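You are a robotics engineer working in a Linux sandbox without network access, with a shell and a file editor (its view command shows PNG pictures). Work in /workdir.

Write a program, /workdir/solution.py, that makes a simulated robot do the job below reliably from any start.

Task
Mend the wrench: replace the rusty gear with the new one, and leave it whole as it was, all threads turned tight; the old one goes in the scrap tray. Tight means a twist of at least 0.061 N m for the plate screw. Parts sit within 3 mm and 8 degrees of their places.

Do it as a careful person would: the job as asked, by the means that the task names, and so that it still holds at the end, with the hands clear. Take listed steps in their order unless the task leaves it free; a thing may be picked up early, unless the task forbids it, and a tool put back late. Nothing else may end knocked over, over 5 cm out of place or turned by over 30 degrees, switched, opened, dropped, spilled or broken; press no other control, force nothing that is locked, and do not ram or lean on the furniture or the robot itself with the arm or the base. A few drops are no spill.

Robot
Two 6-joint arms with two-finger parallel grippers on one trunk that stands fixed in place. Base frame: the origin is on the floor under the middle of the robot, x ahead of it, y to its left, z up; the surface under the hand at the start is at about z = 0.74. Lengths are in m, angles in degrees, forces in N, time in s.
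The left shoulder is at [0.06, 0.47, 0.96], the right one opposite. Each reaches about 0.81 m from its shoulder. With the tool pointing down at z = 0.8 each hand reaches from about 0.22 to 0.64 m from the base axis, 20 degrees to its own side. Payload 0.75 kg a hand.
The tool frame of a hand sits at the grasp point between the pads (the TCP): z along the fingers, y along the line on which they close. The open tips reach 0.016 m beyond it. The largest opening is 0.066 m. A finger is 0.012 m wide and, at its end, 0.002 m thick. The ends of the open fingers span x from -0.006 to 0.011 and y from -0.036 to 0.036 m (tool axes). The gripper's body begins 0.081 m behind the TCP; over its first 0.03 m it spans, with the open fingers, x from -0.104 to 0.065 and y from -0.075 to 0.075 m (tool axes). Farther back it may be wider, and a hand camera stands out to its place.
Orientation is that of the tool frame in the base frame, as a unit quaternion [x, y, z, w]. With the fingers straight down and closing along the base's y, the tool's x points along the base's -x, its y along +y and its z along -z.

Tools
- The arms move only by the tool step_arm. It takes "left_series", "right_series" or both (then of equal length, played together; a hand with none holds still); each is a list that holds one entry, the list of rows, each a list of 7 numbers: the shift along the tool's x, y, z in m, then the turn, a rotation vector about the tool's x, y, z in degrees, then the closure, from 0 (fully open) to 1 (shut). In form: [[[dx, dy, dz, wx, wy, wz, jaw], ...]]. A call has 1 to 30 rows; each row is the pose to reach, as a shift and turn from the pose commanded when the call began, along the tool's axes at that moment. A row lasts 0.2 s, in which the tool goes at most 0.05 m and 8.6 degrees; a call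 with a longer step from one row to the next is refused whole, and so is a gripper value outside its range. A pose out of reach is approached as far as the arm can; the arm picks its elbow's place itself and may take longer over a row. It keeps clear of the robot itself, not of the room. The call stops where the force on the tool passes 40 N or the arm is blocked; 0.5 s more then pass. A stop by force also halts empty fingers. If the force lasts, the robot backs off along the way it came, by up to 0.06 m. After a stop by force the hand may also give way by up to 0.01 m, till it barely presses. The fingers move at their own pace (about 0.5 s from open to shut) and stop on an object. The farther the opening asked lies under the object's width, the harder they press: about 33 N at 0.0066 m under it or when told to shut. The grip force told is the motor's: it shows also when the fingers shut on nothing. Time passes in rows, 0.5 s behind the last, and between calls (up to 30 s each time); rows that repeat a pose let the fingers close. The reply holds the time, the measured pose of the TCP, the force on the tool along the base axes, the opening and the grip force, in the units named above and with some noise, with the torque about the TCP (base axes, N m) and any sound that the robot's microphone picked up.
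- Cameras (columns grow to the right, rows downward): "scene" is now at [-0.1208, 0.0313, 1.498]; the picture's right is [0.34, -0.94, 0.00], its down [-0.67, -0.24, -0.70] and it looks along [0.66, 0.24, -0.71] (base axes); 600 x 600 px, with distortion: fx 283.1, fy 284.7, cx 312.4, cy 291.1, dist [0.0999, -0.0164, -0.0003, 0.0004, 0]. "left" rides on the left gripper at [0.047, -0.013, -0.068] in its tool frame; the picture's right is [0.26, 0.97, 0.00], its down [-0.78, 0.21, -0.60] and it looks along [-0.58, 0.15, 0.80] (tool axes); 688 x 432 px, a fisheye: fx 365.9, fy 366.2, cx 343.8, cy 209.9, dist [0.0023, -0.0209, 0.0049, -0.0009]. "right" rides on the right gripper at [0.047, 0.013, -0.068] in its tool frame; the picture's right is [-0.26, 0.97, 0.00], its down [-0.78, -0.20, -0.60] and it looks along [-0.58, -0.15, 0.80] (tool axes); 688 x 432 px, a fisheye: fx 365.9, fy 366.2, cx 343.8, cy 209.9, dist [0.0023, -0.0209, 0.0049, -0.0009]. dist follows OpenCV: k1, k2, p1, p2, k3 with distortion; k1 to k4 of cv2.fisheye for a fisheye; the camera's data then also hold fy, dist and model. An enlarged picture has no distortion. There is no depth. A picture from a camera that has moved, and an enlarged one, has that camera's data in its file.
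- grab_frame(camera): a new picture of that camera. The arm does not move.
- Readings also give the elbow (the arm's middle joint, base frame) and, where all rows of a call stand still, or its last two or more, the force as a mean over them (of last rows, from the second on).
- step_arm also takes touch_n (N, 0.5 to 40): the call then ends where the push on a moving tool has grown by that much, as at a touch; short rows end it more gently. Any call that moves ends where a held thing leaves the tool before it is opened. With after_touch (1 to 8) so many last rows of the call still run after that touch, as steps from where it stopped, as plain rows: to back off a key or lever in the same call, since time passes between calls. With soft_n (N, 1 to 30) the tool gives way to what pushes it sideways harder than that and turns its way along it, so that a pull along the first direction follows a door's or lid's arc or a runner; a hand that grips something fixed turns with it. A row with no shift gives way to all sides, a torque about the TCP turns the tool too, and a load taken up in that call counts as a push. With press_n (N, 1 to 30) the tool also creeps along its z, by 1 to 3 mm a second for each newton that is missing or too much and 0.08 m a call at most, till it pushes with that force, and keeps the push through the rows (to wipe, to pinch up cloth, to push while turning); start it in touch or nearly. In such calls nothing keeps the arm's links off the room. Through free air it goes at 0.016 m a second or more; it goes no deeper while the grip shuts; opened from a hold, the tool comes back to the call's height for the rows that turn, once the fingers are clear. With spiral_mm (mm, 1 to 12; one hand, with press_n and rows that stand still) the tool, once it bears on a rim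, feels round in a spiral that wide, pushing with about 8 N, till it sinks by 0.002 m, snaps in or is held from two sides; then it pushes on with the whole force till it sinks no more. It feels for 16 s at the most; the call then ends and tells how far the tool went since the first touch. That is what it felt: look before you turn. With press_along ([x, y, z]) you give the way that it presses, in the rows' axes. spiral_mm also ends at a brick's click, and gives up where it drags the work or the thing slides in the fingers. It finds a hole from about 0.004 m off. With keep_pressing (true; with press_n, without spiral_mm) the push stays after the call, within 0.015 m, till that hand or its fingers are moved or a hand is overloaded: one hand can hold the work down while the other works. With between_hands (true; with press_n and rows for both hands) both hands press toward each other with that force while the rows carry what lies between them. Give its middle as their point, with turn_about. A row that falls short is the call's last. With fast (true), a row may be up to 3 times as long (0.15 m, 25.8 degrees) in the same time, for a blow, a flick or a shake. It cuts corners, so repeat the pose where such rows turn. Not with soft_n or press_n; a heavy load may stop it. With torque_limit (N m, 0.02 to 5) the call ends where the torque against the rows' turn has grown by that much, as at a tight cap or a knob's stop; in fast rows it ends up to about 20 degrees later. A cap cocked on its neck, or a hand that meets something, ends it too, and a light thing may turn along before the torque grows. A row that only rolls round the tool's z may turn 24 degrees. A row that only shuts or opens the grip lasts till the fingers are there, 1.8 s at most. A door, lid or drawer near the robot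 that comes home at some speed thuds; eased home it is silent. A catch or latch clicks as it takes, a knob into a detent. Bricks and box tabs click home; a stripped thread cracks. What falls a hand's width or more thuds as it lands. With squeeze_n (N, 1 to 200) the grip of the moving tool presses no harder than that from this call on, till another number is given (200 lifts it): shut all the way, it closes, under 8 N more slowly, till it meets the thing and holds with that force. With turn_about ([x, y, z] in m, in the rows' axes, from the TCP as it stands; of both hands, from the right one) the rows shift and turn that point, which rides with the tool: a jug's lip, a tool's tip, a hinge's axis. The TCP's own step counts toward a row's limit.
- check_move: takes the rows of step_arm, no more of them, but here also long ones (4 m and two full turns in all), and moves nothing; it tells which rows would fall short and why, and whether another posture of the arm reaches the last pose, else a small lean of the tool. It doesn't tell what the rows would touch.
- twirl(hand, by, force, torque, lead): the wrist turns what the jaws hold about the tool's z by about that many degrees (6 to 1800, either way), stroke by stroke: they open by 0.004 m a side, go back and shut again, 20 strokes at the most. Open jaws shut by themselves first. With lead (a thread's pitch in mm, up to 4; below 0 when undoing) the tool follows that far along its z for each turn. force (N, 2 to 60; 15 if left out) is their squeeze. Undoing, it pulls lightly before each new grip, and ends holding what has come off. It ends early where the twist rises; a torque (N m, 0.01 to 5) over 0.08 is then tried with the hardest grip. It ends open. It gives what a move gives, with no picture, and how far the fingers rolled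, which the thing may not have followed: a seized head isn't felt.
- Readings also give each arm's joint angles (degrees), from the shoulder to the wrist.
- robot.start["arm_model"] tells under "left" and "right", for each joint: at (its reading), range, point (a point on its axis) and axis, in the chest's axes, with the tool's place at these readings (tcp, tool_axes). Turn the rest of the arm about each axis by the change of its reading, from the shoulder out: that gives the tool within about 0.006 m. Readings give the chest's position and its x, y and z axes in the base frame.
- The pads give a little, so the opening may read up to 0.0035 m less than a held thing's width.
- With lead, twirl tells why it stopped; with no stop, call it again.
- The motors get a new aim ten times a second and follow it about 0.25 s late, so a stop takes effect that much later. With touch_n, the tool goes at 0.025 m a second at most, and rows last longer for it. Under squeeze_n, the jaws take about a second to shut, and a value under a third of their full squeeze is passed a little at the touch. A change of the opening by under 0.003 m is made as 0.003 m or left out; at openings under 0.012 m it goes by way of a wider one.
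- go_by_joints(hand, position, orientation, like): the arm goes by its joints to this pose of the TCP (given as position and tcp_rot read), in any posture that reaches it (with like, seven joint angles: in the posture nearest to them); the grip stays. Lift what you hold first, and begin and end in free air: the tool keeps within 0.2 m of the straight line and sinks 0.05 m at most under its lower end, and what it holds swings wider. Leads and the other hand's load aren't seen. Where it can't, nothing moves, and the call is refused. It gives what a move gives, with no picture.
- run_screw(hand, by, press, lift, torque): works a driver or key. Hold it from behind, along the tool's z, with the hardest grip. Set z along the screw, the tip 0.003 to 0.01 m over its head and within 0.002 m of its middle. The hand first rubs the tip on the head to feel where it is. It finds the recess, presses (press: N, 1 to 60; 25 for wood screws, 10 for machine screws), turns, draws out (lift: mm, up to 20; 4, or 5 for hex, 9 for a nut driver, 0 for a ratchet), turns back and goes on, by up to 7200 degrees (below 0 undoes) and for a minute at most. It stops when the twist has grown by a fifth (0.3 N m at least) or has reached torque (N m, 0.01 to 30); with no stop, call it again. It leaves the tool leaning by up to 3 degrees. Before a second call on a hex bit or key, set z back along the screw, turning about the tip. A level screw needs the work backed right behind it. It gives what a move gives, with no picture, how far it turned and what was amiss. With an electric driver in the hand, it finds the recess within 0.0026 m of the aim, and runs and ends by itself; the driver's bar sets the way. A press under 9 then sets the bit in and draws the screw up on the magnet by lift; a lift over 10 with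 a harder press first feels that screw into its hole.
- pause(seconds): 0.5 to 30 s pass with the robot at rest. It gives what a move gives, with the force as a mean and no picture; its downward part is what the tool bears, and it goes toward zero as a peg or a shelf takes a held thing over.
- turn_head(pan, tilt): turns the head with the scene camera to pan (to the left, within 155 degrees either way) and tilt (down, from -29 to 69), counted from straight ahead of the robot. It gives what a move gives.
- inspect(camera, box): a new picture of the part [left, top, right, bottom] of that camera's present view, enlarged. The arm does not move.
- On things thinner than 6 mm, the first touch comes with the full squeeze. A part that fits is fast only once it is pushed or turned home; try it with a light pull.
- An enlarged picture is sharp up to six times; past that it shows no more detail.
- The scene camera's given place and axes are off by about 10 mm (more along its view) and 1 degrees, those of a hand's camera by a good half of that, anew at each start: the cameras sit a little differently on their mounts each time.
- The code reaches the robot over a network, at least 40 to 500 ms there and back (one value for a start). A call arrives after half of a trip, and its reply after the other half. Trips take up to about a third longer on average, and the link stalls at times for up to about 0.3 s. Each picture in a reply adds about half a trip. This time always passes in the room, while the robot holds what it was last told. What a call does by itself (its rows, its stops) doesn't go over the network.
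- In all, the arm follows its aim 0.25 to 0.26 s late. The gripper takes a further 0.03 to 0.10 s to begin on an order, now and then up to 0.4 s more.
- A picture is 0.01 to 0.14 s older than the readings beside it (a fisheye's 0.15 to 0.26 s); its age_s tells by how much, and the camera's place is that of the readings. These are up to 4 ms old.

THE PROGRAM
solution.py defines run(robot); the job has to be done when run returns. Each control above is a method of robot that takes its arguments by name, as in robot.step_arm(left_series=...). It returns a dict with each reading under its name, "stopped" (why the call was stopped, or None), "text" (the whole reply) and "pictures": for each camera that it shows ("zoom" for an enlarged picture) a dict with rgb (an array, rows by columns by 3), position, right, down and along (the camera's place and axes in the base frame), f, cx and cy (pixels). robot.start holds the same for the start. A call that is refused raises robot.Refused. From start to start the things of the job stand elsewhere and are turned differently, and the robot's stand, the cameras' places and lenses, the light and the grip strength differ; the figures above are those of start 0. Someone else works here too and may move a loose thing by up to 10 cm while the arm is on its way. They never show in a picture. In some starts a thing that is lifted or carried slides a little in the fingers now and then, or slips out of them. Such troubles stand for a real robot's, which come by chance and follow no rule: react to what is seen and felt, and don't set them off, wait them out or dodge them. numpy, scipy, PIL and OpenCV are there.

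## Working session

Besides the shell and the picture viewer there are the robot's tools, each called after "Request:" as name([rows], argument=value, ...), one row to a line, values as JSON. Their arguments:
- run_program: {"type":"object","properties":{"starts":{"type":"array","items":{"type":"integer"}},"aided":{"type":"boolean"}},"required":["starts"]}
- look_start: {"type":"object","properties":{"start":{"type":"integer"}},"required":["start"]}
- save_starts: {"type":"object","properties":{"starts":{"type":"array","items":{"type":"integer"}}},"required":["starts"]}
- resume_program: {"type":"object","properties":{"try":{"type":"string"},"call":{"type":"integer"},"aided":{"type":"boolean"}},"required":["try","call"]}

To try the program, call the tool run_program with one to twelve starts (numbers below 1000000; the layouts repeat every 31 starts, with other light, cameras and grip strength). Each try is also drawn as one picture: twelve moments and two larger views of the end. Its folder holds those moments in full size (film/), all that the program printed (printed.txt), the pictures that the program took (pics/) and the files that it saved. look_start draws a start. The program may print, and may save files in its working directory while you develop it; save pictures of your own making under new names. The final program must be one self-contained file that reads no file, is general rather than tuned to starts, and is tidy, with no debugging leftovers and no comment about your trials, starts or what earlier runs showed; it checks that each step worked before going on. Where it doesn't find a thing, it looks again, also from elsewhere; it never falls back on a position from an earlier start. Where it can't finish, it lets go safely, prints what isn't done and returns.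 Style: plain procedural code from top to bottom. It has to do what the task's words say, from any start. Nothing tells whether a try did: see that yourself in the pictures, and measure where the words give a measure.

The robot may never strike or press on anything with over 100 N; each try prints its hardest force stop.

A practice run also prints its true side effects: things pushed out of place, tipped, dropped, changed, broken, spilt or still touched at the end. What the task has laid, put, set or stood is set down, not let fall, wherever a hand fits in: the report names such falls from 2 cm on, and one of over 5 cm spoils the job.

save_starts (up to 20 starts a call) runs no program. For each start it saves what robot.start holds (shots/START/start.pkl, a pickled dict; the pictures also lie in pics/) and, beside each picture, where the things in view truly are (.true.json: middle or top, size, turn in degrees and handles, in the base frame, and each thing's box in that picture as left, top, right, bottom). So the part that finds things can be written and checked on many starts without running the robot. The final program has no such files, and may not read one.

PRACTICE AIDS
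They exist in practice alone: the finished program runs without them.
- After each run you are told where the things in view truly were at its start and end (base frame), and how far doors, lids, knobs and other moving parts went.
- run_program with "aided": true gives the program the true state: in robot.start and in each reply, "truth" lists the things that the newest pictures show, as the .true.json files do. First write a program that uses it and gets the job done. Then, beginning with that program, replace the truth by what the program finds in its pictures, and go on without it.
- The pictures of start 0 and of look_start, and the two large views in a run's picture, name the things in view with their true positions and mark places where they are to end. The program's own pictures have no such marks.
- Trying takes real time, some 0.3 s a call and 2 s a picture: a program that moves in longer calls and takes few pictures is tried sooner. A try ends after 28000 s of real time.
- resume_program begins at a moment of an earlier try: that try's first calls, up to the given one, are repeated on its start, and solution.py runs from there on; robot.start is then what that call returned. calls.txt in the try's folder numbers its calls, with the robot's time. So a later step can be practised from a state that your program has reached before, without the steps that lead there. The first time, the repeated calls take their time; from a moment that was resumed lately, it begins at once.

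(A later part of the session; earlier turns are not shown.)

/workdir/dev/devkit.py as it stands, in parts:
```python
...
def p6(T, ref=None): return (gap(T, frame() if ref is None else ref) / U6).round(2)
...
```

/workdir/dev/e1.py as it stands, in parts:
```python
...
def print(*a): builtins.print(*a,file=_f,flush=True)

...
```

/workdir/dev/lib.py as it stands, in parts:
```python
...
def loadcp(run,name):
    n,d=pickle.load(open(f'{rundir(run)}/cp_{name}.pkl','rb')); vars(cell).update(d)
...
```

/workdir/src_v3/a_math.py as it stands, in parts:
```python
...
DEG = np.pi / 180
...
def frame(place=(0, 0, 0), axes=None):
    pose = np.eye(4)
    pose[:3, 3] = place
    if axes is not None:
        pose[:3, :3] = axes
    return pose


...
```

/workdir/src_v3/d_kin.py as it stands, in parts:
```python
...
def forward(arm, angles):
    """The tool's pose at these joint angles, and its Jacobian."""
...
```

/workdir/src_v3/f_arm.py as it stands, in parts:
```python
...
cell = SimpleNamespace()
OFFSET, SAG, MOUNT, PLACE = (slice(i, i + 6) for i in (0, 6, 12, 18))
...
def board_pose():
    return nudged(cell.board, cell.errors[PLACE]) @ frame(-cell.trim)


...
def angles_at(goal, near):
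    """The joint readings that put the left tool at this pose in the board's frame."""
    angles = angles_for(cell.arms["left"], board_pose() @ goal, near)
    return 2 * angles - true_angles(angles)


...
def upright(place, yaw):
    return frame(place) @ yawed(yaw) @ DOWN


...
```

View /workdir/runs/028_start1/film.png

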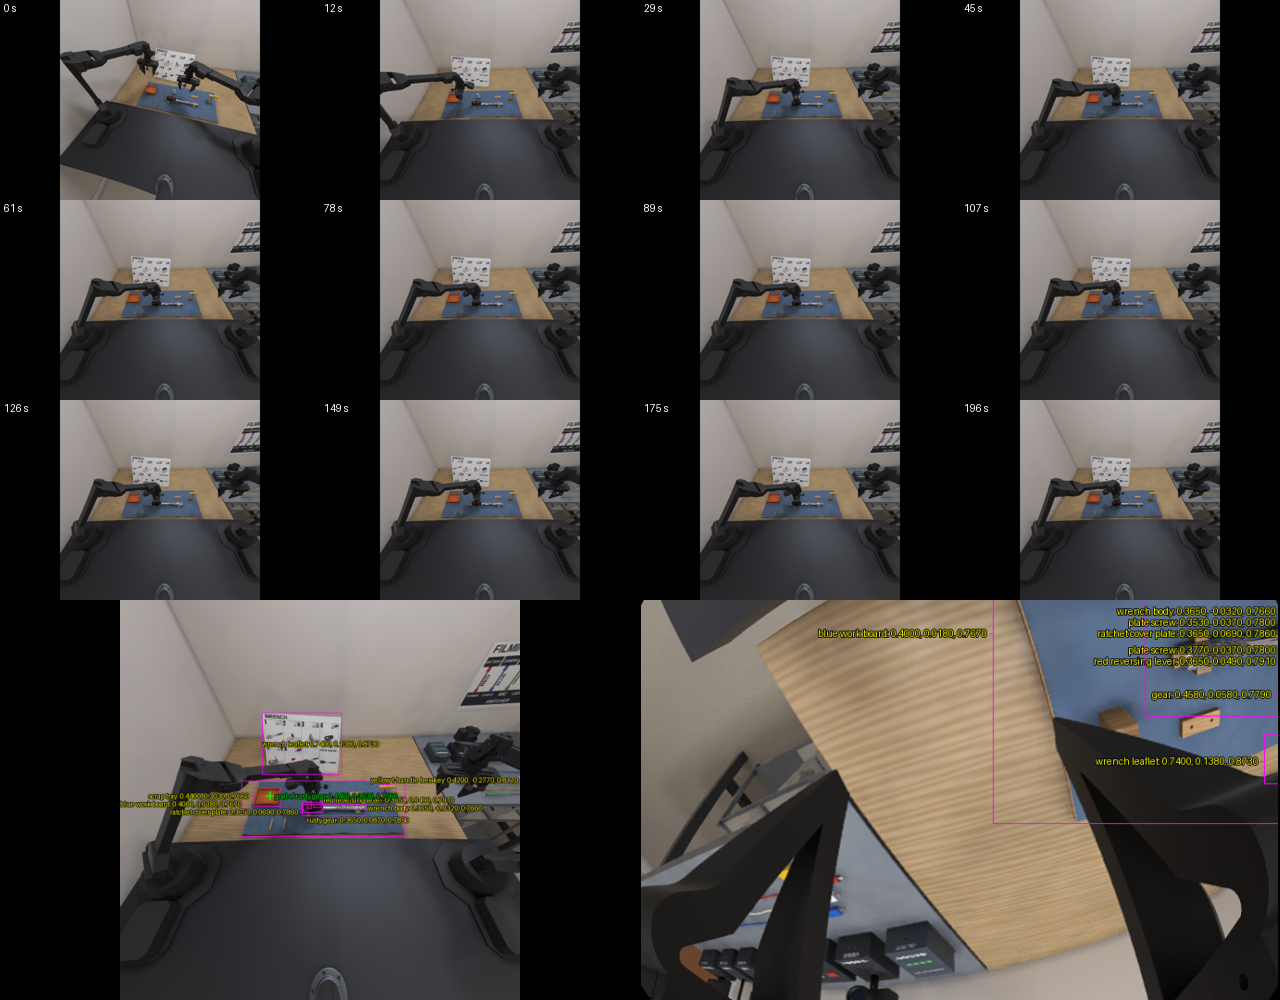

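```bash
cd /workdir && for r in 028_start0 028_start2 028_start3 023_start6; do echo $r; grep -B5 -A2 "heard: pop" runs/$r/log.txt | cut -c1-200; done; grep -h -B3 -A1 "heard: snap" runs/*/log.txt | cut -c1-220 | head -30; ls pics | head -80
```

```text
028_start0
[32] set_jaws t 40.3 tool [ -0.21 -27.45  50.25  -0.15   0.25  89.6 ] lag [-0.17 -0.22  0.7   0.15 -0.81 -0.06] F [-6.14, 6.36, 2.16] T [0.06, 0.09, 0.1] w 0.0127 33.1
[32] >> draw_off lever False 
[33] steer miss [-0.4  0.4 -0.2] t 41.6 tool [  0.16 -27.84  50.44  -0.25   0.16  89.6 ] lag [-0.17 -0.62  0.42  0.25 -0.69 -0.13] F [-5.88, 5.36, -0.63] T [-0.11, -0.03, 0.06] w 0.0127 33.0
[34] steer miss [-0.2  0.5 -0.8] t 43.0 tool [ -0.01 -27.86  51.03  -0.26   0.28  89.6 ] lag [-0.15 -1.    0.21  0.14 -0.79 -0.05] F [-10.05, 10.08, -4.07] T [-0.05, -0.06, 0.07] w 0.0127 33.0
[35] steer miss [-0.2  0.5 -0.9] t 44.3 tool [ -0.01 -27.87  51.12  -0.3    0.32  89.6 ] lag [-0.12 -1.4  -0.07  0.1  -0.67  0.05] F [-9.63, 9.51, -6.5] T [0.01, -0.12, 0.13] w 0.0127 32.9
[36] step_arm  None ['heard: pop']
[36] steer miss [-0.7  1.  -2.8] t 45.6 tool [  0.53 -28.38  53.01  -0.29   0.32  89.6 ] lag [-0.1  -1.81  0.03  0.09 -1.04  0.06] F [-4.05, 4.52, -3.4] T [0.08, 0.02, -0.08] w 0.0127 32.7
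[37] steer miss [-0.7  1.  -2.9] t 46.9 tool [  0.53 -28.39  53.11  -0.29   0.32  89.6 ] lag [-0.08 -2.24 -0.18  0.08 -0.61  0.09] F [2.28, -3.26, -6.65] T [-0.01, 0.13, 0.09] w 0.0127 32.5
028_start2
[36] steer miss [-0.2  0.2 -0.1] t 45.2 tool [  0.5  -27.75  48.54  -0.02   0.16  89.7 ] lag [-0.3  -0.89  0.9  -0.25 -0.59  0.05] F [4.09, -4.52, 2.21] T [0.06, -0.04, -0.03] w 0.0126 33.1
[37] steer miss [-0.3  0.1 -0.7] t 46.5 tool [  0.6  -27.73  49.16   0.04   0.14  89.7 ] lag [-0.3  -1.28  0.71 -0.18 -0.83  0.02] F [1.56, -2.65, -1.77] T [0.15, 0.18, -0.07] w 0.0126 32.9
[38] steer miss [-0.   0.  -0.9] t 47.8 tool [  0.35 -27.66  49.35   0.14   0.24  89.6 ] lag [-0.31 -1.74  0.56 -0.19 -0.94  0.01] F [-13.7, 12.64, -8.53] T [-0.13, -0.19, -0.07] w 0.0126 33.1
[39] steer miss [-0.   0.  -0.9] t 49.1 tool [  0.35 -27.66  49.35   0.14   0.24  89.6 ] lag [-0.31 -2.14  0.27 -0.2  -0.83  0.02] F [-7.67, 7.36, -9.75] T [-0.15, -0.19, -0.06] w 0.0126 33.1
[40] steer miss [-0.  -0.1 -1.1] t 50.4 tool [  0.34 -27.55  49.56   0.16   0.26  89.7 ] lag [-0.3  -2.54 -0.   -0.2  -0.89  0.02] F [-10.71, 10.14, -13.63] T [-0.1, -0.2, -0.06] w 0.0126 33.6
[41] step_arm  None ['heard: pop']
[41] steer miss [-0.9  1.2 -6.7] t 51.7 tool [  1.18 -28.77  55.16  -0.04   0.21  89.7 ] lag [-0.29 -2.8   0.52 -0.29 -1.65  0.01] F [-2.7, 2.02, -7.71] T [-0.07, -0.04, -0.08] w 0.0126 33.3
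[42] steer miss [ -3.    3.  -10.5] t 53.0 tool [  3.08 -30.4   68.91  -0.79  -0.53  89.7 ] lag [-0.27 -2.01  0.63 -0.31 -0.67 -0.  ] F [1.84, -2.46, -4.22] T [-0.07, -0.1, 0.09] w 0.0126 32.9
028_start3
[36] steer miss [ 0.2  0.1 -0. ] t 52.0 tool [  0.16 -28.27  49.66  -0.32   0.35  89.4 ] lag [ 0.01 -1.09  0.17  0.31 -0.53 -0.29] F [-4.55, 5.12, -4.33] T [0.07, -0.09, 0.02] w 0.0126 30.9
[37] steer miss [ 0.   0.3 -0. ] t 53.5 tool [  0.26 -28.48  49.68  -0.36   0.31  89.1 ] lag [ 0.01 -1.51 -0.1   0.31 -0.46  0.01] F [-0.6, 1.1, -6.49] T [0.11, -0.06, 0.08] w 0.0126 30.1
[38] steer miss [ 0.1  0.4 -0. ] t 55.0 tool [  0.26 -28.56  49.68  -0.37   0.31  89.1 ] lag [ 0.01 -1.92 -0.37  0.28 -0.43  0.11] F [-1.56, 1.71, -7.76] T [0.09, 0.02, 0.01] w 0.0126 30.0
[39] steer miss [ 0.1  0.4 -0. ] t 56.4 tool [  0.26 -28.56  49.68  -0.37   0.31  89.1 ] lag [ 0.01 -2.33 -0.65  0.24 -0.41  0.21] F [-1.36, 1.53, -10.95] T [0.09, 0.01, -0.07] w 0.0126 29.7
[40] steer miss [-0.5  0.4 -0.5] t 57.9 tool [  0.76 -28.56  50.18  -0.27   0.19  89.1 ] lag [-0.01 -2.78 -0.77  0.38 -0.53  0.22] F [0.0, 0.35, -16.14] T [0.18, 0.09, -0.15] w 0.0126 29.9
[41] step_arm  None ['heard: pop']
[41] steer miss [ -7.2   8.5 -21.2] t 59.4 tool [  7.03 -36.14  70.86  -2.1   -1.34  89.4 ] lag [-0.02 -1.87  0.57  0.32 -0.88  0.07] F [0.25, -0.6, -4.83] T [0.03, 0.12, -0.07] w 0.0126 29.8
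[41] << draw_off True
023_start6
[34] >> draw_off lever False 
[35] steer miss [-0.1  0.1 -0.5] t 48.8 tool [  0.52 -27.55  48.78  -0.02   0.27  89.7 ] lag [-0.12 -0.52  0.76  0.28 -0.7   0.02] F [-3.96, 3.65, -0.54] T [0.09, 0.12, 0.09] w 0.0126 27.8
[36] steer miss [ 0.1 -0.  -0.5] t 50.2 tool [  0.34 -27.45  48.78   0.02   0.32  89.7 ] lag [-0.13 -0.94  0.5   0.28 -0.58  0.05] F [1.74, -2.67, -1.84] T [0.03, 0.02, 0.07] w 0.0126 27.8
[37] steer miss [-0.1 -0.1 -0.6] t 51.6 tool [  0.55 -27.38  48.88   0.02   0.31  89.7 ] lag [-0.11 -1.37  0.28  0.28 -0.62  0.1 ] F [-8.81, 7.98, -6.55] T [-0.08, -0.05, 0.04] w 0.0126 27.9
[38] steer miss [-0.  -0.  -0.6] t 53.0 tool [  0.46 -27.47  48.88   0.01   0.32  89.9 ] lag [-0.12 -1.79  0.01  0.29 -0.59 -0.01] F [-6.33, 6.07, -8.57] T [-0.07, -0.08, -0.08] w 0.0126 27.6
[39] step_arm  None ['heard: pop']
[39] steer miss [-0.6  1.1 -5.6] t 54.4 tool [  1.1  -28.51  53.9   -0.06   0.37  89.8 ] lag [-0.12 -2.22  0.76  0.2  -1.58  0.07] F [-5.0, 4.46, -6.6] T [-0.08, -0.05, 0.01] w 0.0126 28.1
[40] steer miss [-1.6  1.7 -6.3] t 55.8 tool [  1.93 -29.04  64.63  -0.5   -0.09  89.8 ] lag [-0.1  -1.75  0.67  0.18 -0.48  0.09] F [5.95, -6.56, -4.26] T [-0.04, -0.07, 0.11] w 0.0126 28.0
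[580] steer miss [ 0.2 -0.  -0.5] t 1068.9 tool [ -0.13 -28.78  51.85   0.17  -0.07  88.9 ] lag [-0.35  1.66  1.47  0.4  -0.24 -0.54] F [5.68, -6.91, 14.45] T [0.0, 0.01, -0.06] w 0.0129 30.6
[581] step_arm  None ['stops so far: 1, the hardest at 47 N']
[581] steer miss [ 0.1 -0.4 -0.2] t 1070.3 tool [ -0.05 -28.26  51.48  -0.36   0.06  89.2 ] lag [-0.24  2.13  1.29  0.    0.22 -0.54] F [5.52, -7.25, 16.1] T [0.04, 0.05, 0.08] w 0.0129 30.2
[582] step_arm  None ['heard: snap', 'stops so far: 1, the hardest at 47 N']
[582] steer miss [-0.1 -0.7  0.4] t 1071.8 tool [  0.17 -27.94  50.87  -0.52  -0.01  89.2 ] lag [-0.19  2.46  1.34  0.21  0.09 -0.71] F [4.06, -5.45, 17.63] T [-0.03, 0.02, 0.07] w 0.0129 30.1
l004.png
l006.png
l007.png
l008.png
m.png
m1.png
m2.png
```

```bash
cd /workdir && cat > dev/t41.py <<'E'
exec(open('/workdir/dev/lib.py').read())
for run,cp,X in (('028_start0','survey',.415),('028_start1','survey',.365),('028_start2','survey',.465),('028_start3','survey',.415),('023_start6','lever',.465),('023_start0','gear',.415),('023_start3','gear',.415)):
    loadcp(run,cp); T=frame([X,.088,.752])
    g=upright([0,-.03,.05],90); q=angles_at(g,np.array([50,45,70,0,60,140])*DEG); P=forward(cell.arms['left'],q)[0]
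    print(run,'scene',p6(cell.board,T),'board',p6(board_pose(),T),'read-true',p6(P,T@g),'\n   off',(cell.errors[OFFSET]/DEG).round(1),'sag',(cell.errors[SAG]/DEG).round(1))
E
python3 dev/t41.py
```

```text
028_start0 scene [ 17.44  13.19 -13.42   0.     0.    -0.64] board [ 3.29  8.35 -2.44 -0.   -0.01  0.72] read-true [-0.86  1.09  1.4  -2.45  1.82  2.62] 
   off [ 0.2  0.7  0.2 -3.2  0.2 -0.4] sag [ 0.   0.7  0.1  0.1 -0.2 -0. ]
028_start1 scene [-10.08   4.71  -1.37   0.     0.     0.49] board [-0.87  2.42  0.1   0.01 -0.01  0.2 ] read-true [-0.92  0.63 -0.48 -0.82  0.93  1.05] 
   off [ 0.4 -0.1  0.3 -1.4  0.   0.2] sag [ 0.   0.2 -0.2  0.1 -0.1  0. ]
028_start2 scene [2.45 4.52 4.11 0.   0.   0.24] board [ 2.64  4.81  0.97  0.   -0.01  0.28] read-true [-0.65 -0.77  1.5  -2.15  0.99 -1.11] 
   off [ 0.1  0.6 -0.8 -2.3  1.1  2.1] sag [ 0.   0.3 -0.1  0.1 -0.1  0. ]
028_start3 scene [18.34 12.77  8.19  0.    0.   -0.6 ] board [ 5.59  2.17  3.13  0.05 -0.06  0.39] read-true [ 0.59  0.5  -0.6   0.82 -0.82 -1.06] 
   off [-0.9  0.2 -1.   1.2  0.8  0.1] sag [ 0.   0.2 -0.3  0.1 -0.2 -0. ]
023_start6 scene [19.53 18.75 11.04  0.    0.    0.01] board [10.99 10.3   2.25  0.03 -0.04  0.89] read-true [-0.04  4.43  0.31 -0.65  2.    2.21] 
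   off [-0.5  0.3 -0.7 -2.  -0.4 -1.4] sag [ 0.   0.3 -0.1 -0.1  0.   0. ]
023_start0 scene [ 17.41  13.11 -13.43   0.     0.    -0.63] board [ 4.29  7.    0.57 -0.12 -0.1   0.73] read-true [-0.68  0.78  1.64 -2.43  1.8   2.62] 
   off [ 0.2  0.5 -0.3 -3.2  0.5 -0.4] sag [ 0.   0.6 -0.2 -0.2  0.4 -0. ]
023_start3 scene [18.34 12.77  8.18  0.    0.   -0.6 ] board [ 4.99  1.98  0.82  0.05 -0.04  0.46] read-true [ 0.85  0.03 -0.03  0.82 -0.87 -1.15] 
   off [-0.9  0.5 -0.6  1.2  0.3  0.3] sag [ 0.   0.5 -0.2  0.3 -0.3 -0. ]
```

```bash
cd /workdir && for d in runs/0{19,20,21,22,23,24,25,26,27,28}*; do echo $d $(stat -c %y $d/calls.txt | cut -c9-19) $(wc -l < $d/calls.txt) $(tail -1 $d/calls.txt | cut -c1-60); done; ls -la --time-style=full-iso dev/x2[0-2].py solution.py | cut -c30-; du -sh runs; df -h /workdir | tail -1
```

```text
runs/019_start3 01 00:00:00 330 330 585.4 s step_arm
runs/020_start3 01 00:00:00 694 694 1193.3 s step_arm
runs/021_start0 01 00:00:00 190 190 312.4 s grab_frame
runs/021_start6 01 00:00:00 188 188 304.0 s grab_frame
runs/022_start0 01 00:00:00 246 246 343.8 s grab_frame
runs/023_start0 01 00:00:00 378 378 613.5 s grab_frame
runs/023_start3 01 00:00:00 404 404 716.1 s grab_frame
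runs/023_start6 01 00:00:00 324 324 567.4 s grab_frame
runs/024_start6 01 00:00:00 78 78 112.6 s step_arm
runs/025_start6 01 00:00:00 122 122 221.2 s step_arm
runs/026_start2 01 00:00:00 194 194 320.5 s step_arm
runs/026_start6 01 00:00:00 194 194 341.6 s step_arm
runs/027_start2 01 00:00:00 341 341 448.4 s step_arm
runs/027_start6 01 00:00:00 341 341 486.2 s step_arm
runs/028_start0 01 00:00:00 19379 19379 23383.0 s grab_frame
runs/028_start1 01 00:00:00 157 157 195.8 s grab_frame
runs/028_start2 01 00:00:00 5805 5805 8752.7 s grab_frame
runs/028_start3 01 00:00:00 7742 7742 12517.5 s grab_frame
7 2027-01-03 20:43:50.815914173 +0000 dev/x20.py
6 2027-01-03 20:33:34.507891647 +0000 dev/x21.py
2 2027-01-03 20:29:15.176957899 +0000 dev/x22.py
9 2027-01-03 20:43:50.848857305 +0000 solution.py
563M	runs
/dev/vda        252G  2.1G   80G   3% /
```

```bash
cd /workdir && sed -n '/CHECKPOINT lever/,$p' runs/028_start0/log.txt | cut -c1-210 | head -40; echo; sed -n '/CHECKPOINT lever/,$p' runs/023_start0/log.txt | cut -c1-200 | sed -n 20,60p
```

```text
[54] CHECKPOINT lever
[54] >> take plate 
[54] >> stroke near screw -260 
[55] glide miss [-0.3  0.6 -2.4] t 69.8 tool [ 2.63 99.46 88.44 -0.02  0.04 -0.2 ] lag [ 0.04 -1.23 -0.07 -0.15 -0.28  0.12] F [-0.4, 0.0, -5.5] T [-0.06, -0.08, 0.02] w 0.0238 0.1
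[57] glide miss [-2.6 -1.   2.6] t 75.8 tool [ -10.3   -50.8    83.42    0.44   -0.14 -142.5 ] lag [ 0.5  -0.18  0.36  0.24 -0.41 -0.07] F [-2.3, 5.1, 0.2] T [0.03, 0.01, 0.08] w 0.0159 0.0
[58] glide miss [-0.2 -0.4  1.8] t 77.1 tool [ -12.7   -51.33   71.89    0.08   -0.25 -141.6 ] lag [ 0.39  0.03  0.9   0.59 -0.55  0.19] F [0.5, 0.1, 3.9] T [0.1, 0.04, -0.15] w 0.0159 0.1
[59] roll t 78.4 tool [ -13.86  -50.9    68.07   -0.06   -0.18 -141.6 ] lag [ 0.38  0.03  0.13  0.45  0.28 -0.34] F [-0.5, 0.2, 1.8] T [0.03, -0.05, 0.06] w 0.0159 0.1
[60] steer miss [ 0.2 -0.  -9.9] t 79.7 tool [ -13.13  -51.62   59.6    -0.03   -0.27 -141.8 ] lag [ 0.33  0.13  0.09  0.28 -0.23 -0.22] F [-4.64, 6.39, 2.04] T [0.03, 0.11, 0.04] w 0.0159 0.1
[61] steer miss [-0.4  0.1 -5.3] t 81.0 tool [ -12.59  -51.74   54.99   -0.03   -0.29 -141.8 ] lag [ 0.33  0.18  0.06  0.29 -0.12 -0.21] F [-5.01, 6.44, 1.93] T [0.02, 0.14, 0.06] w 0.0159 0.0
[62] steer miss [ 0.5 -1.  -2.2] t 82.3 tool [ -13.34  -50.76   51.9     0.28   -0.05 -141.8 ] lag [ 0.31  0.17 -0.02  0.37 -0.34 -0.28] F [-4.21, 5.03, 2.05] T [-0.11, -0.03, 0.13] w 0.0159 0.1
[63] steer miss [ 1.  -1.2  0.3] t 83.7 tool [ -13.86  -50.6    49.45    0.44    0.06 -141.8 ] lag [ 0.25  0.14 -0.01  0.43 -0.63 -0.34] F [-7.13, 8.77, 2.09] T [0.06, 0.14, 0.08] w 0.0159 0.1
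[64] steer miss [ 0.6 -0.7  0.4] t 85.0 tool [ -13.46  -51.08   49.28    0.25   -0.02 -142.  ] lag [ 0.24  0.14 -0.06  0.34 -0.52 -0.08] F [-7.62, 9.42, 1.96] T [0.09, 0.0, 0.11] w 0.0159 0.0
[65] roll t 88.5 tool [-12.14 -48.9   49.58   0.7    0.4  117.7 ] lag [ 0.51 -0.12  0.52  0.29 -1.45  0.49] F [-4.6, 7.5, 8.0] T [0.03, -0.15, -0.14] w 0.0068 33.3
[66] set_jaws t 89.9 tool [-11.45 -53.09  49.47  -0.11  -0.27 117.8 ] lag [ 0.29 -0.14  0.54  0.32 -0.39  0.14] F [-2.94, 4.38, 2.33] T [0.09, 0.01, -0.13] w 0.0159 0.0
[66] << stroke (True, None)
[66] >> stroke near screw -260 
[67] step_arm  None ['left hand out of reach, approached as far as the arm can: row 2 (row 2: joint 6 at its end (1 is at the shoulder); short by 0.003 m and 10.0 degrees)']
[67] steer miss [0.2 1.3 5.3] t 91.0 tool [-13.04 -52.96  49.39  -0.11   0.21 123.  ] lag [ 0.32 -2.12  0.54 -0.09  0.52  0.11] F [-7.6, 9.8, 2.5] T [-0.06, -0.1, -0.1] w 0.0159 0.0
[68] steer miss [ 2.5 -0.1  4.9] t 92.4 tool [-15.04 -51.6   49.79   0.06   1.08 123.3 ] lag [ 0.43 -2.91  0.67 -0.67 -0.06  0.09] F [-0.15, 0.42, -1.46] T [-0.02, -0.16, -0.06] w 0.0159 0.5
[69] steer miss [ 4.1 -2.8  4.8] t 93.7 tool [-16.41 -48.99  49.92   0.32   2.09 123.5 ] lag [ 0.64 -3.74  0.89 -1.07 -0.97  0.38] F [1.31, -1.81, -4.36] T [-0.06, -0.13, 0.11] w 0.0159 0.5
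[70] steer miss [ 6.  -5.3  0.6] t 95.0 tool [-17.91 -46.54  54.11   0.5    3.41 123.3 ] lag [ 0.92 -4.4   1.56 -1.48 -2.91  1.2 ] F [0.72, -0.99, -5.36] T [-0.01, -0.15, 0.1] w 0.0159 0.1
[71] steer miss [ 9.  -4.8 -2.2] t 96.4 tool [-20.67 -46.97  56.87   0.5    4.34 123.5 ] lag [ 0.82 -4.9   2.46 -1.52 -4.53  1.16] F [-0.49, -0.47, -5.18] T [-0.04, -0.09, 0.1] w 0.0159 0.1
[72] roll t 99.9 tool [ -19.3   -49.05   61.      0.18    4.11 -140.  ] lag [ 0.78 -4.81  3.13 -1.45 -4.91 94.79] F [6.1, -6.3, -3.5] T [0.04, -0.01, 0.09] w 0.0159 0.0
[73] step_arm  None ['left hand out of reach, approached as far as the arm can: row 12 (row 12: joint 6 at its end (1 is at the shoulder); short by 0.003 m and 9.0 degrees)']
[73] steer miss [ -0.1  -4.5 -11.9] t 103.0 tool [-12.19 -47.33  61.58   0.5    1.89 134.4 ] lag [ 1.08 -4.7   2.97 -0.87 -1.97 85.24] F [5.0, -4.5, -4.3] T [-0.12, 0.0, 0.14] w 0.0159 0.0
[74] steer miss [  2.   -5.  -12.8] t 104.3 tool [-14.35 -46.91  62.49   0.78   1.98 134.  ] lag [ 0.98 -4.66  3.06 -0.21 -2.7  84.95] F [9.46, -11.14, -3.54] T [0.02, 0.08, 0.09] w 0.0159 0.1
[75] steer miss [  2.3  -5.2 -12.9] t 105.7 tool [-14.56 -46.68  62.59   0.88   2.03 133.9 ] lag [ 0.96 -4.82  3.36 -0.22 -2.95 85.23] F [4.91, -5.68, -3.55] T [-0.07, 0.02, 0.13] w 0.0159 0.0
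[76] steer miss [  2.   -5.  -13.1] t 107.0 tool [-14.36 -46.89  62.8    0.76   1.98 133.8 ] lag [ 0.95 -4.94  3.59 -0.1  -2.8  85.29] F [10.33, -11.83, -2.99] T [0.03, 0.12, 0.13] w 0.0159 0.0
[77] steer miss [-6.7 -5.4 -4.1] t 108.3 tool [ -6.53 -46.77  53.8    1.8   -1.14 133.2 ] lag [ 0.47 -2.09  3.93  3.27 -1.35 84.39] F [-5.92, 8.21, 15.19] T [-0.02, 0.21, -0.17] w 0.0156 0.0
[78] steer miss [-6.7 -5.4 -4.1] t 109.6 tool [ -6.56 -46.79  53.82   1.76  -1.28 133.8 ] lag [ 0.45 -1.87  3.45  3.13 -0.7  84.63] F [-0.96, 1.67, 18.64] T [0.28, 0.45, -0.22] w 0.0156 0.1
[79] steer miss [-6.6 -5.4 -4.2] t 110.9 tool [ -6.65 -46.77  53.88   1.84  -1.43 134.1 ] lag [ 0.41 -1.69  3.04  3.72 -0.64 84.31] F [-8.24, 10.58, 16.48] T [-0.04, 0.14, -0.17] w 0.0157 0.1
[80] steer miss [-6.7 -5.2 -4.2] t 112.2 tool [ -6.53 -46.98  53.88   1.9   -1.45 134.1 ] lag [ 0.4  -1.62  2.84  3.64 -0.67 84.33] F [-10.29, 13.71, 15.92] T [-0.15, 0.08, -0.17] w 0.0156 0.0
[81] steer miss [-6.8 -5.1 -4.2] t 113.5 tool [ -6.49 -47.15  53.89   1.98  -1.46 134.2 ] lag [ 0.36 -1.55  2.63  3.67 -0.55 84.22] F [-11.19, 14.74, 16.23] T [-0.12, 0.06, -0.17] w 0.0156 0.2
[82] steer miss [-6.9 -4.9 -4.2] t 114.8 tool [ -6.42 -47.32  53.89   1.95  -1.48 134.2 ] lag [ 0.34 -1.17  2.33  3.63 -0.53 84.26] F [-10.96, 14.83, 17.4] T [-0.13, 0.11, -0.15] w 0.0156 0.1
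[83] steer miss [-7.1 -4.9 -4.3] t 116.1 tool [ -6.18 -47.32  54.     2.12  -1.38 134.4 ] lag [ 0.33 -1.22  2.38  3.63 -0.6  84.13] F [-11.57, 16.04, 18.06] T [-0.16, 0.06, -0.18] w 0.0155 0.1
[84] steer miss [-7.1 -4.8 -4.3] t 117.5 tool [ -6.19 -47.41  54.     2.11  -1.38 134.4 ] lag [ 0.3  -1.12  2.1   3.7  -0.21 84.09] F [-7.03, 9.41, 18.22] T [0.19, 0.38, -0.16] w 0.0156 0.1
[85] steer miss [-7.2 -4.7 -4.3] t 118.8 tool [ -6.08 -47.52  54.     2.13  -1.36 134.4 ] lag [ 0.26 -1.07  1.94  3.69 -0.15 84.09] F [-11.36, 15.25, 16.87] T [-0.09, 0.07, -0.16] w 0.0155 0.0
[86] steer miss [-7.4 -4.4 -4.3] t 120.1 tool [ -5.89 -47.82  53.98   2.08  -1.4  134.4 ] lag [ 0.22 -1.    1.73  3.7   0.11 84.09] F [-10.26, 14.21, 16.57] T [-0.02, 0.14, -0.17] w 0.0156 0.1
[87] steer miss [-7.5 -4.3 -4.1] t 121.4 tool [ -5.76 -48.02  53.82   2.15  -1.4  134.5 ] lag [ 0.17 -0.78  1.7   3.72 -0.06 83.99] F [-11.69, 16.65, 18.87] T [-0.16, 0.1, -0.2] w 0.0155 0.1
[88] steer miss [-7.5 -4.2 -4.3] t 122.7 tool [ -5.91 -48.19  53.95   2.59  -1.98 134.4 ] lag [-0.16 -0.7   1.47  4.47  0.39 83.53] F [-10.14, 13.41, 18.14] T [0.0, 0.23, -0.18] w 0.0155 0.1

[70] steer miss [ 0.7 -1.3  1. ] t 99.3 tool [-13.29 -48.14  49.34  -0.03   0.46 148.3 ] lag [ 0.2  -1.53  0.62  0.21 -0.76 -0.27] F [1.3, -1.84, -2.86] T [0.16, 0.04, 0.03] w 0.0163 0.0
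[71] steer miss [ 0.1 -1.7  0.9] t 100.6 tool [-12.77 -47.76  49.38   0.07   0.31 148.2 ] lag [ 0.26 -1.61  0.58  0.38 -0.84 -0.25] F [0.9, -1.14, -3.43] T [-0.01, 0.08, 0.1] w 0.0163 0.1
[72] steer miss [-0.9 -0.3  1. ] t 102.0 tool [-11.84 -49.04  49.28  -0.23   0.02 148.2 ] lag [ 0.3  -1.71  0.58  0.45 -0.5  -0.26] F [4.37, -5.2, -3.66] T [0.09, 0.06, 0.08] w 0.0163 0.1
[73] steer miss [-0.7 -0.5  1. ] t 103.3 tool [-12.02 -48.85  49.29  -0.18   0.06 148.2 ] lag [ 0.36 -1.8   0.54  0.45 -0.48 -0.23] F [0.33, 0.06, -4.68] T [-0.09, -0.1, 0.09] w 0.0163 0.1
[74] steer miss [ 0.4 -0.5  1. ] t 104.6 tool [-13.06 -48.89  49.28  -0.09   0.18 148.1 ] lag [ 0.34 -1.86  0.45  0.44 -0.57 -0.25] F [1.46, -1.01, -4.85] T [-0.08, -0.09, 0.0] w 0.0163 0.0
[75] relax t 105.5 tool [-13.14 -49.03  48.27  -0.22   0.05 148.1 ] lag [-0.04 -0.79  0.77  0.41 -0.15 -0.26] F [8.2, -11.4, -0.3] T [0.13, 0.01, 0.02] w 0.0163 0.2
[76] roll t 109.6 tool [-12.89 -47.33  48.93  -0.02   0.45 107.7 ] lag [ 0.16 -0.78  0.9   0.21 -0.68  0.44] F [5.5, -7.0, 2.6] T [0.08, 0.14, -0.11] w 0.0069 33.0
[76] >> stroke near screw -320 
[77] roll t 113.7 tool [-11.9  -45.95  48.38   0.05   0.31 149.7 ] lag [ 0.27 -0.7   0.63  0.38 -0.46 -0.61] F [3.2, -2.0, 0.1] T [0.03, 0.01, 0.11] w 0.016 0.5
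[78] steer miss [ 0.1 -1.9  1.8] t 115.0 tool [-12.66 -47.4   48.48  -0.35   0.51 148.4 ] lag [ 0.4  -1.59  0.51  0.36 -0.67 -0.4 ] F [4.7, -5.08, -3.48] T [0.11, 0.0, 0.09] w 0.0159 0.1
[79] steer miss [-0.1 -0.   0.2] t 116.3 tool [-12.52 -49.21  50.07  -0.73   0.25 148.3 ] lag [ 0.44 -1.55  0.39  0.3  -0.41 -0.39] F [6.71, -7.2, -3.92] T [0.11, 0.08, 0.03] w 0.0159 0.1
[80] relax t 117.2 tool [-12.5  -49.44  49.54  -0.83   0.22 147.8 ] lag [-0.02 -0.84  0.97  0.33 -0.38  0.07] F [5.2, -5.7, -0.3] T [0.01, 0.07, -0.05] w 0.0159 0.0
[81] roll t 121.3 tool [-12.32 -48.97  50.15  -0.92   0.05 107.6 ] lag [ 0.   -0.6   0.62  0.41 -0.1   0.27] F [1.3, 0.3, -0.1] T [0.04, -0.02, -0.17] w 0.0069 32.9
[81] >> stroke near screw -320 
[82] roll t 125.4 tool [-13.41 -48.91  50.53  -0.84   0.4  149.3 ] lag [-0.   -0.62  0.75  0.18 -0.49 -0.22] F [1.0, -3.6, 0.4] T [0.12, 0.06, 0.14] w 0.0159 0.1
[83] roll t 129.5 tool [-12.39 -48.03  51.06  -0.74   0.37 108.9 ] lag [ 0.11 -0.61  0.84  0.27 -0.64  0.26] F [6.4, -6.2, 3.1] T [0.16, 0.01, -0.14] w 0.0072 33.1
[83] >> stroke near screw -320 
[84] roll t 133.4 tool [-12.89 -47.33  50.06  -0.64   0.47 149.6 ] lag [ 0.12 -0.61  0.63  0.26 -0.58 -0.39] F [-3.8, 5.6, 0.5] T [-0.06, -0.07, 0.11] w 0.0161 0.1
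[85] steer miss [-0.2 -1.8  0.3] t 134.7 tool [-12.48 -47.44  49.98  -0.62   0.3  148.6 ] lag [ 0.24 -0.51  0.43  0.37 -0.7  -0.68] F [-6.16, 7.35, 0.82] T [0.05, 0.13, 0.1] w 0.0161 0.1
[86] steer miss [-0.2 -1.4  0.1] t 136.0 tool [-12.41 -47.85  50.17  -0.69   0.22 148.2 ] lag [ 0.35 -0.4   0.24  0.36 -0.66 -0.43] F [-6.12, 8.09, 0.17] T [0.03, 0.12, 0.12] w 0.0161 0.2
[87] steer miss [-0.4  1.6 -2. ] t 137.3 tool [-12.36 -50.74  52.26  -0.99  -0.08 148.  ] lag [ 0.27 -0.3   0.47  0.36 -0.66 -0.38] F [-7.75, 10.08, 1.12] T [-0.11, 0.01, 0.07] w 0.0161 0.0
[88] steer miss [-1.3  0.6 -1.8] t 138.6 tool [-11.54 -49.83  52.05  -0.68  -0.42 147.9 ] lag [ 0.29  0.07  0.3   0.49 -0.26 -0.14] F [-3.43, 4.98, 2.16] T [-0.11, -0.02, -0.01] w 0.0161 0.1
[89] steer miss [-1.1  1.  -0.9] t 139.9 tool [-11.75 -50.21  51.15  -0.7   -0.42 147.8 ] lag [ 0.29  0.22  0.18  0.46 -0.09 -0.02] F [-2.99, 4.25, 2.24] T [0.05, 0.12, -0.03] w 0.0161 0.0
[90] relax t 140.8 tool [-12.25 -49.    49.86  -0.51  -0.26 147.9 ] lag [ 0.02 -0.85  0.85  0.39 -0.53 -0.32] F [6.4, -7.4, -0.9] T [0.02, 0.1, 0.02] w 0.0161 0.2
[91] roll t 144.9 tool [-12.24 -49.13  50.26  -0.51  -0.34 107.1 ] lag [-0.01 -0.81  0.84  0.47 -0.53  0.38] F [0.3, 0.4, 1.6] T [0.01, -0.22, -0.14] w 0.007 33.3
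[91] >> stroke near screw -320 
[92] roll t 149.2 tool [-12.65 -48.7   49.77  -0.44  -0.19 149.2 ] lag [ 0.01 -0.83  0.78  0.38 -0.59 -0.47] F [-0.9, -0.7, -0.9] T [0.09, -0.01, 0.08] w 0.016 0.0
[93] roll t 153.3 tool [-12.58 -48.4   50.33  -0.5   -0.19 108.5 ] lag [ 0.05 -0.71  0.66  0.35 -0.55  0.29] F [1.9, -1.5, 0.6] T [0.08, -0.07, -0.11] w 0.0068 33.4
[93] >> stroke near screw -320 
[94] roll t 157.4 tool [-12.96 -47.99  49.85  -0.43  -0.07 149.3 ] lag [ 0.06 -0.72  0.59  0.29 -0.59 -0.59] F [0.7, -1.9, -0.4] T [0.04, 0.13, 0.12] w 0.0159 0.0
[95] steer miss [ 0.3 -0.9 -0.7] t 158.8 tool [-13.02 -48.4   51.05  -0.41   0.01 148.  ] lag [ 0.11 -0.62  0.64  0.34 -0.93 -0.2 ] F [-5.9, 6.45, -0.44] T [-0.02, -0.07, 0.1] w 0.0159 0.0
[96] steer miss [ 0.3 -0.9 -0.9] t 160.1 tool [-13.02 -48.4   51.24  -0.42   0.01 148.  ] lag [ 0.16 -0.51  0.46  0.32 -0.73 -0.12] F [-6.77, 8.08, 0.15] T [-0.04, -0.11, 0.06] w 0.0159 0.1
[97] steer miss [-0.4  0.3 -1. ] t 161.4 tool [-12.38 -49.5   51.33  -0.7   -0.19 148.  ] lag [ 0.2  -0.02  0.32  0.27 -0.5  -0.05] F [-5.88, 7.29, 1.98] T [0.14, 0.03, 0.05] w 0.0159 0.1
[98] steer miss [-0.5  0.5 -0.8] t 162.7 tool [-12.3  -49.69  51.12  -0.74  -0.22 148.  ] lag [ 0.24  0.15  0.16  0.23 -0.34  0.03] F [-6.19, 7.25, 2.08] T [0.12, 0.02, 0.07] w 0.0159 0.0
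[99] steer miss [-0.8  0.1  1.5] t 164.0 tool [-11.95 -49.46  48.78  -0.27   0.05 148.  ] lag [ 0.3  -0.33  0.77  0.29 -0.92  0.09] F [-6.94, 8.69, 1.76] T [-0.11, -0.04, -0.08] w 0.0159 0.1
[100] relax t 164.9 tool [-12.14 -49.27  48.75  -0.21   0.13 148.  ] lag [-0.01 -1.04  1.29  0.27 -0.65 -0.13] F [2.0, -3.0, -1.3] T [-0.1, -0.05, 0.02] w 0.0159 0.1
[101] roll t 169.0 tool [-12.05 -49.39  49.64  -0.37   0.   107.6 ] lag [-0.01 -0.83  1.07  0.27 -0.43  0.24] F [4.0, -5.2, 0.6] T [0.12, 0.03, -0.13] w 0.0072 33.2
[101] >> stroke near screw -320 
[102] roll t 172.9 tool [-13.22 -47.95  48.18  -0.06   0.19 149.3 ] lag [-0.03 -0.82  0.74  0.32 -0.47 -0.67] F [0.4, -0.7, -0.3] T [-0.05, 0.0, 0.11] w 0.0163 0.1
[103] steer miss [-0.2 -0.7 -0.2] t 174.2 tool [-12.5  -48.61  50.47  -0.28  -0.07 148.2 ] lag [ 0.01 -1.55  0.62  0.38 -0.52 -0.35] F [5.01, -5.94, -3.68] T [-0.07, -0.15, 0.06] w 0.0163 0.1
[104] relax t 175.1 tool [-12.75 -47.87  49.16  -0.21  -0.04 148.1 ] lag [ 0.   -1.02  1.    0.32 -0.33 -0.18] F [6.4, -6.9, -2.0] T [-0.15, 0.0, 0.02] w 0.0163 0.1
```

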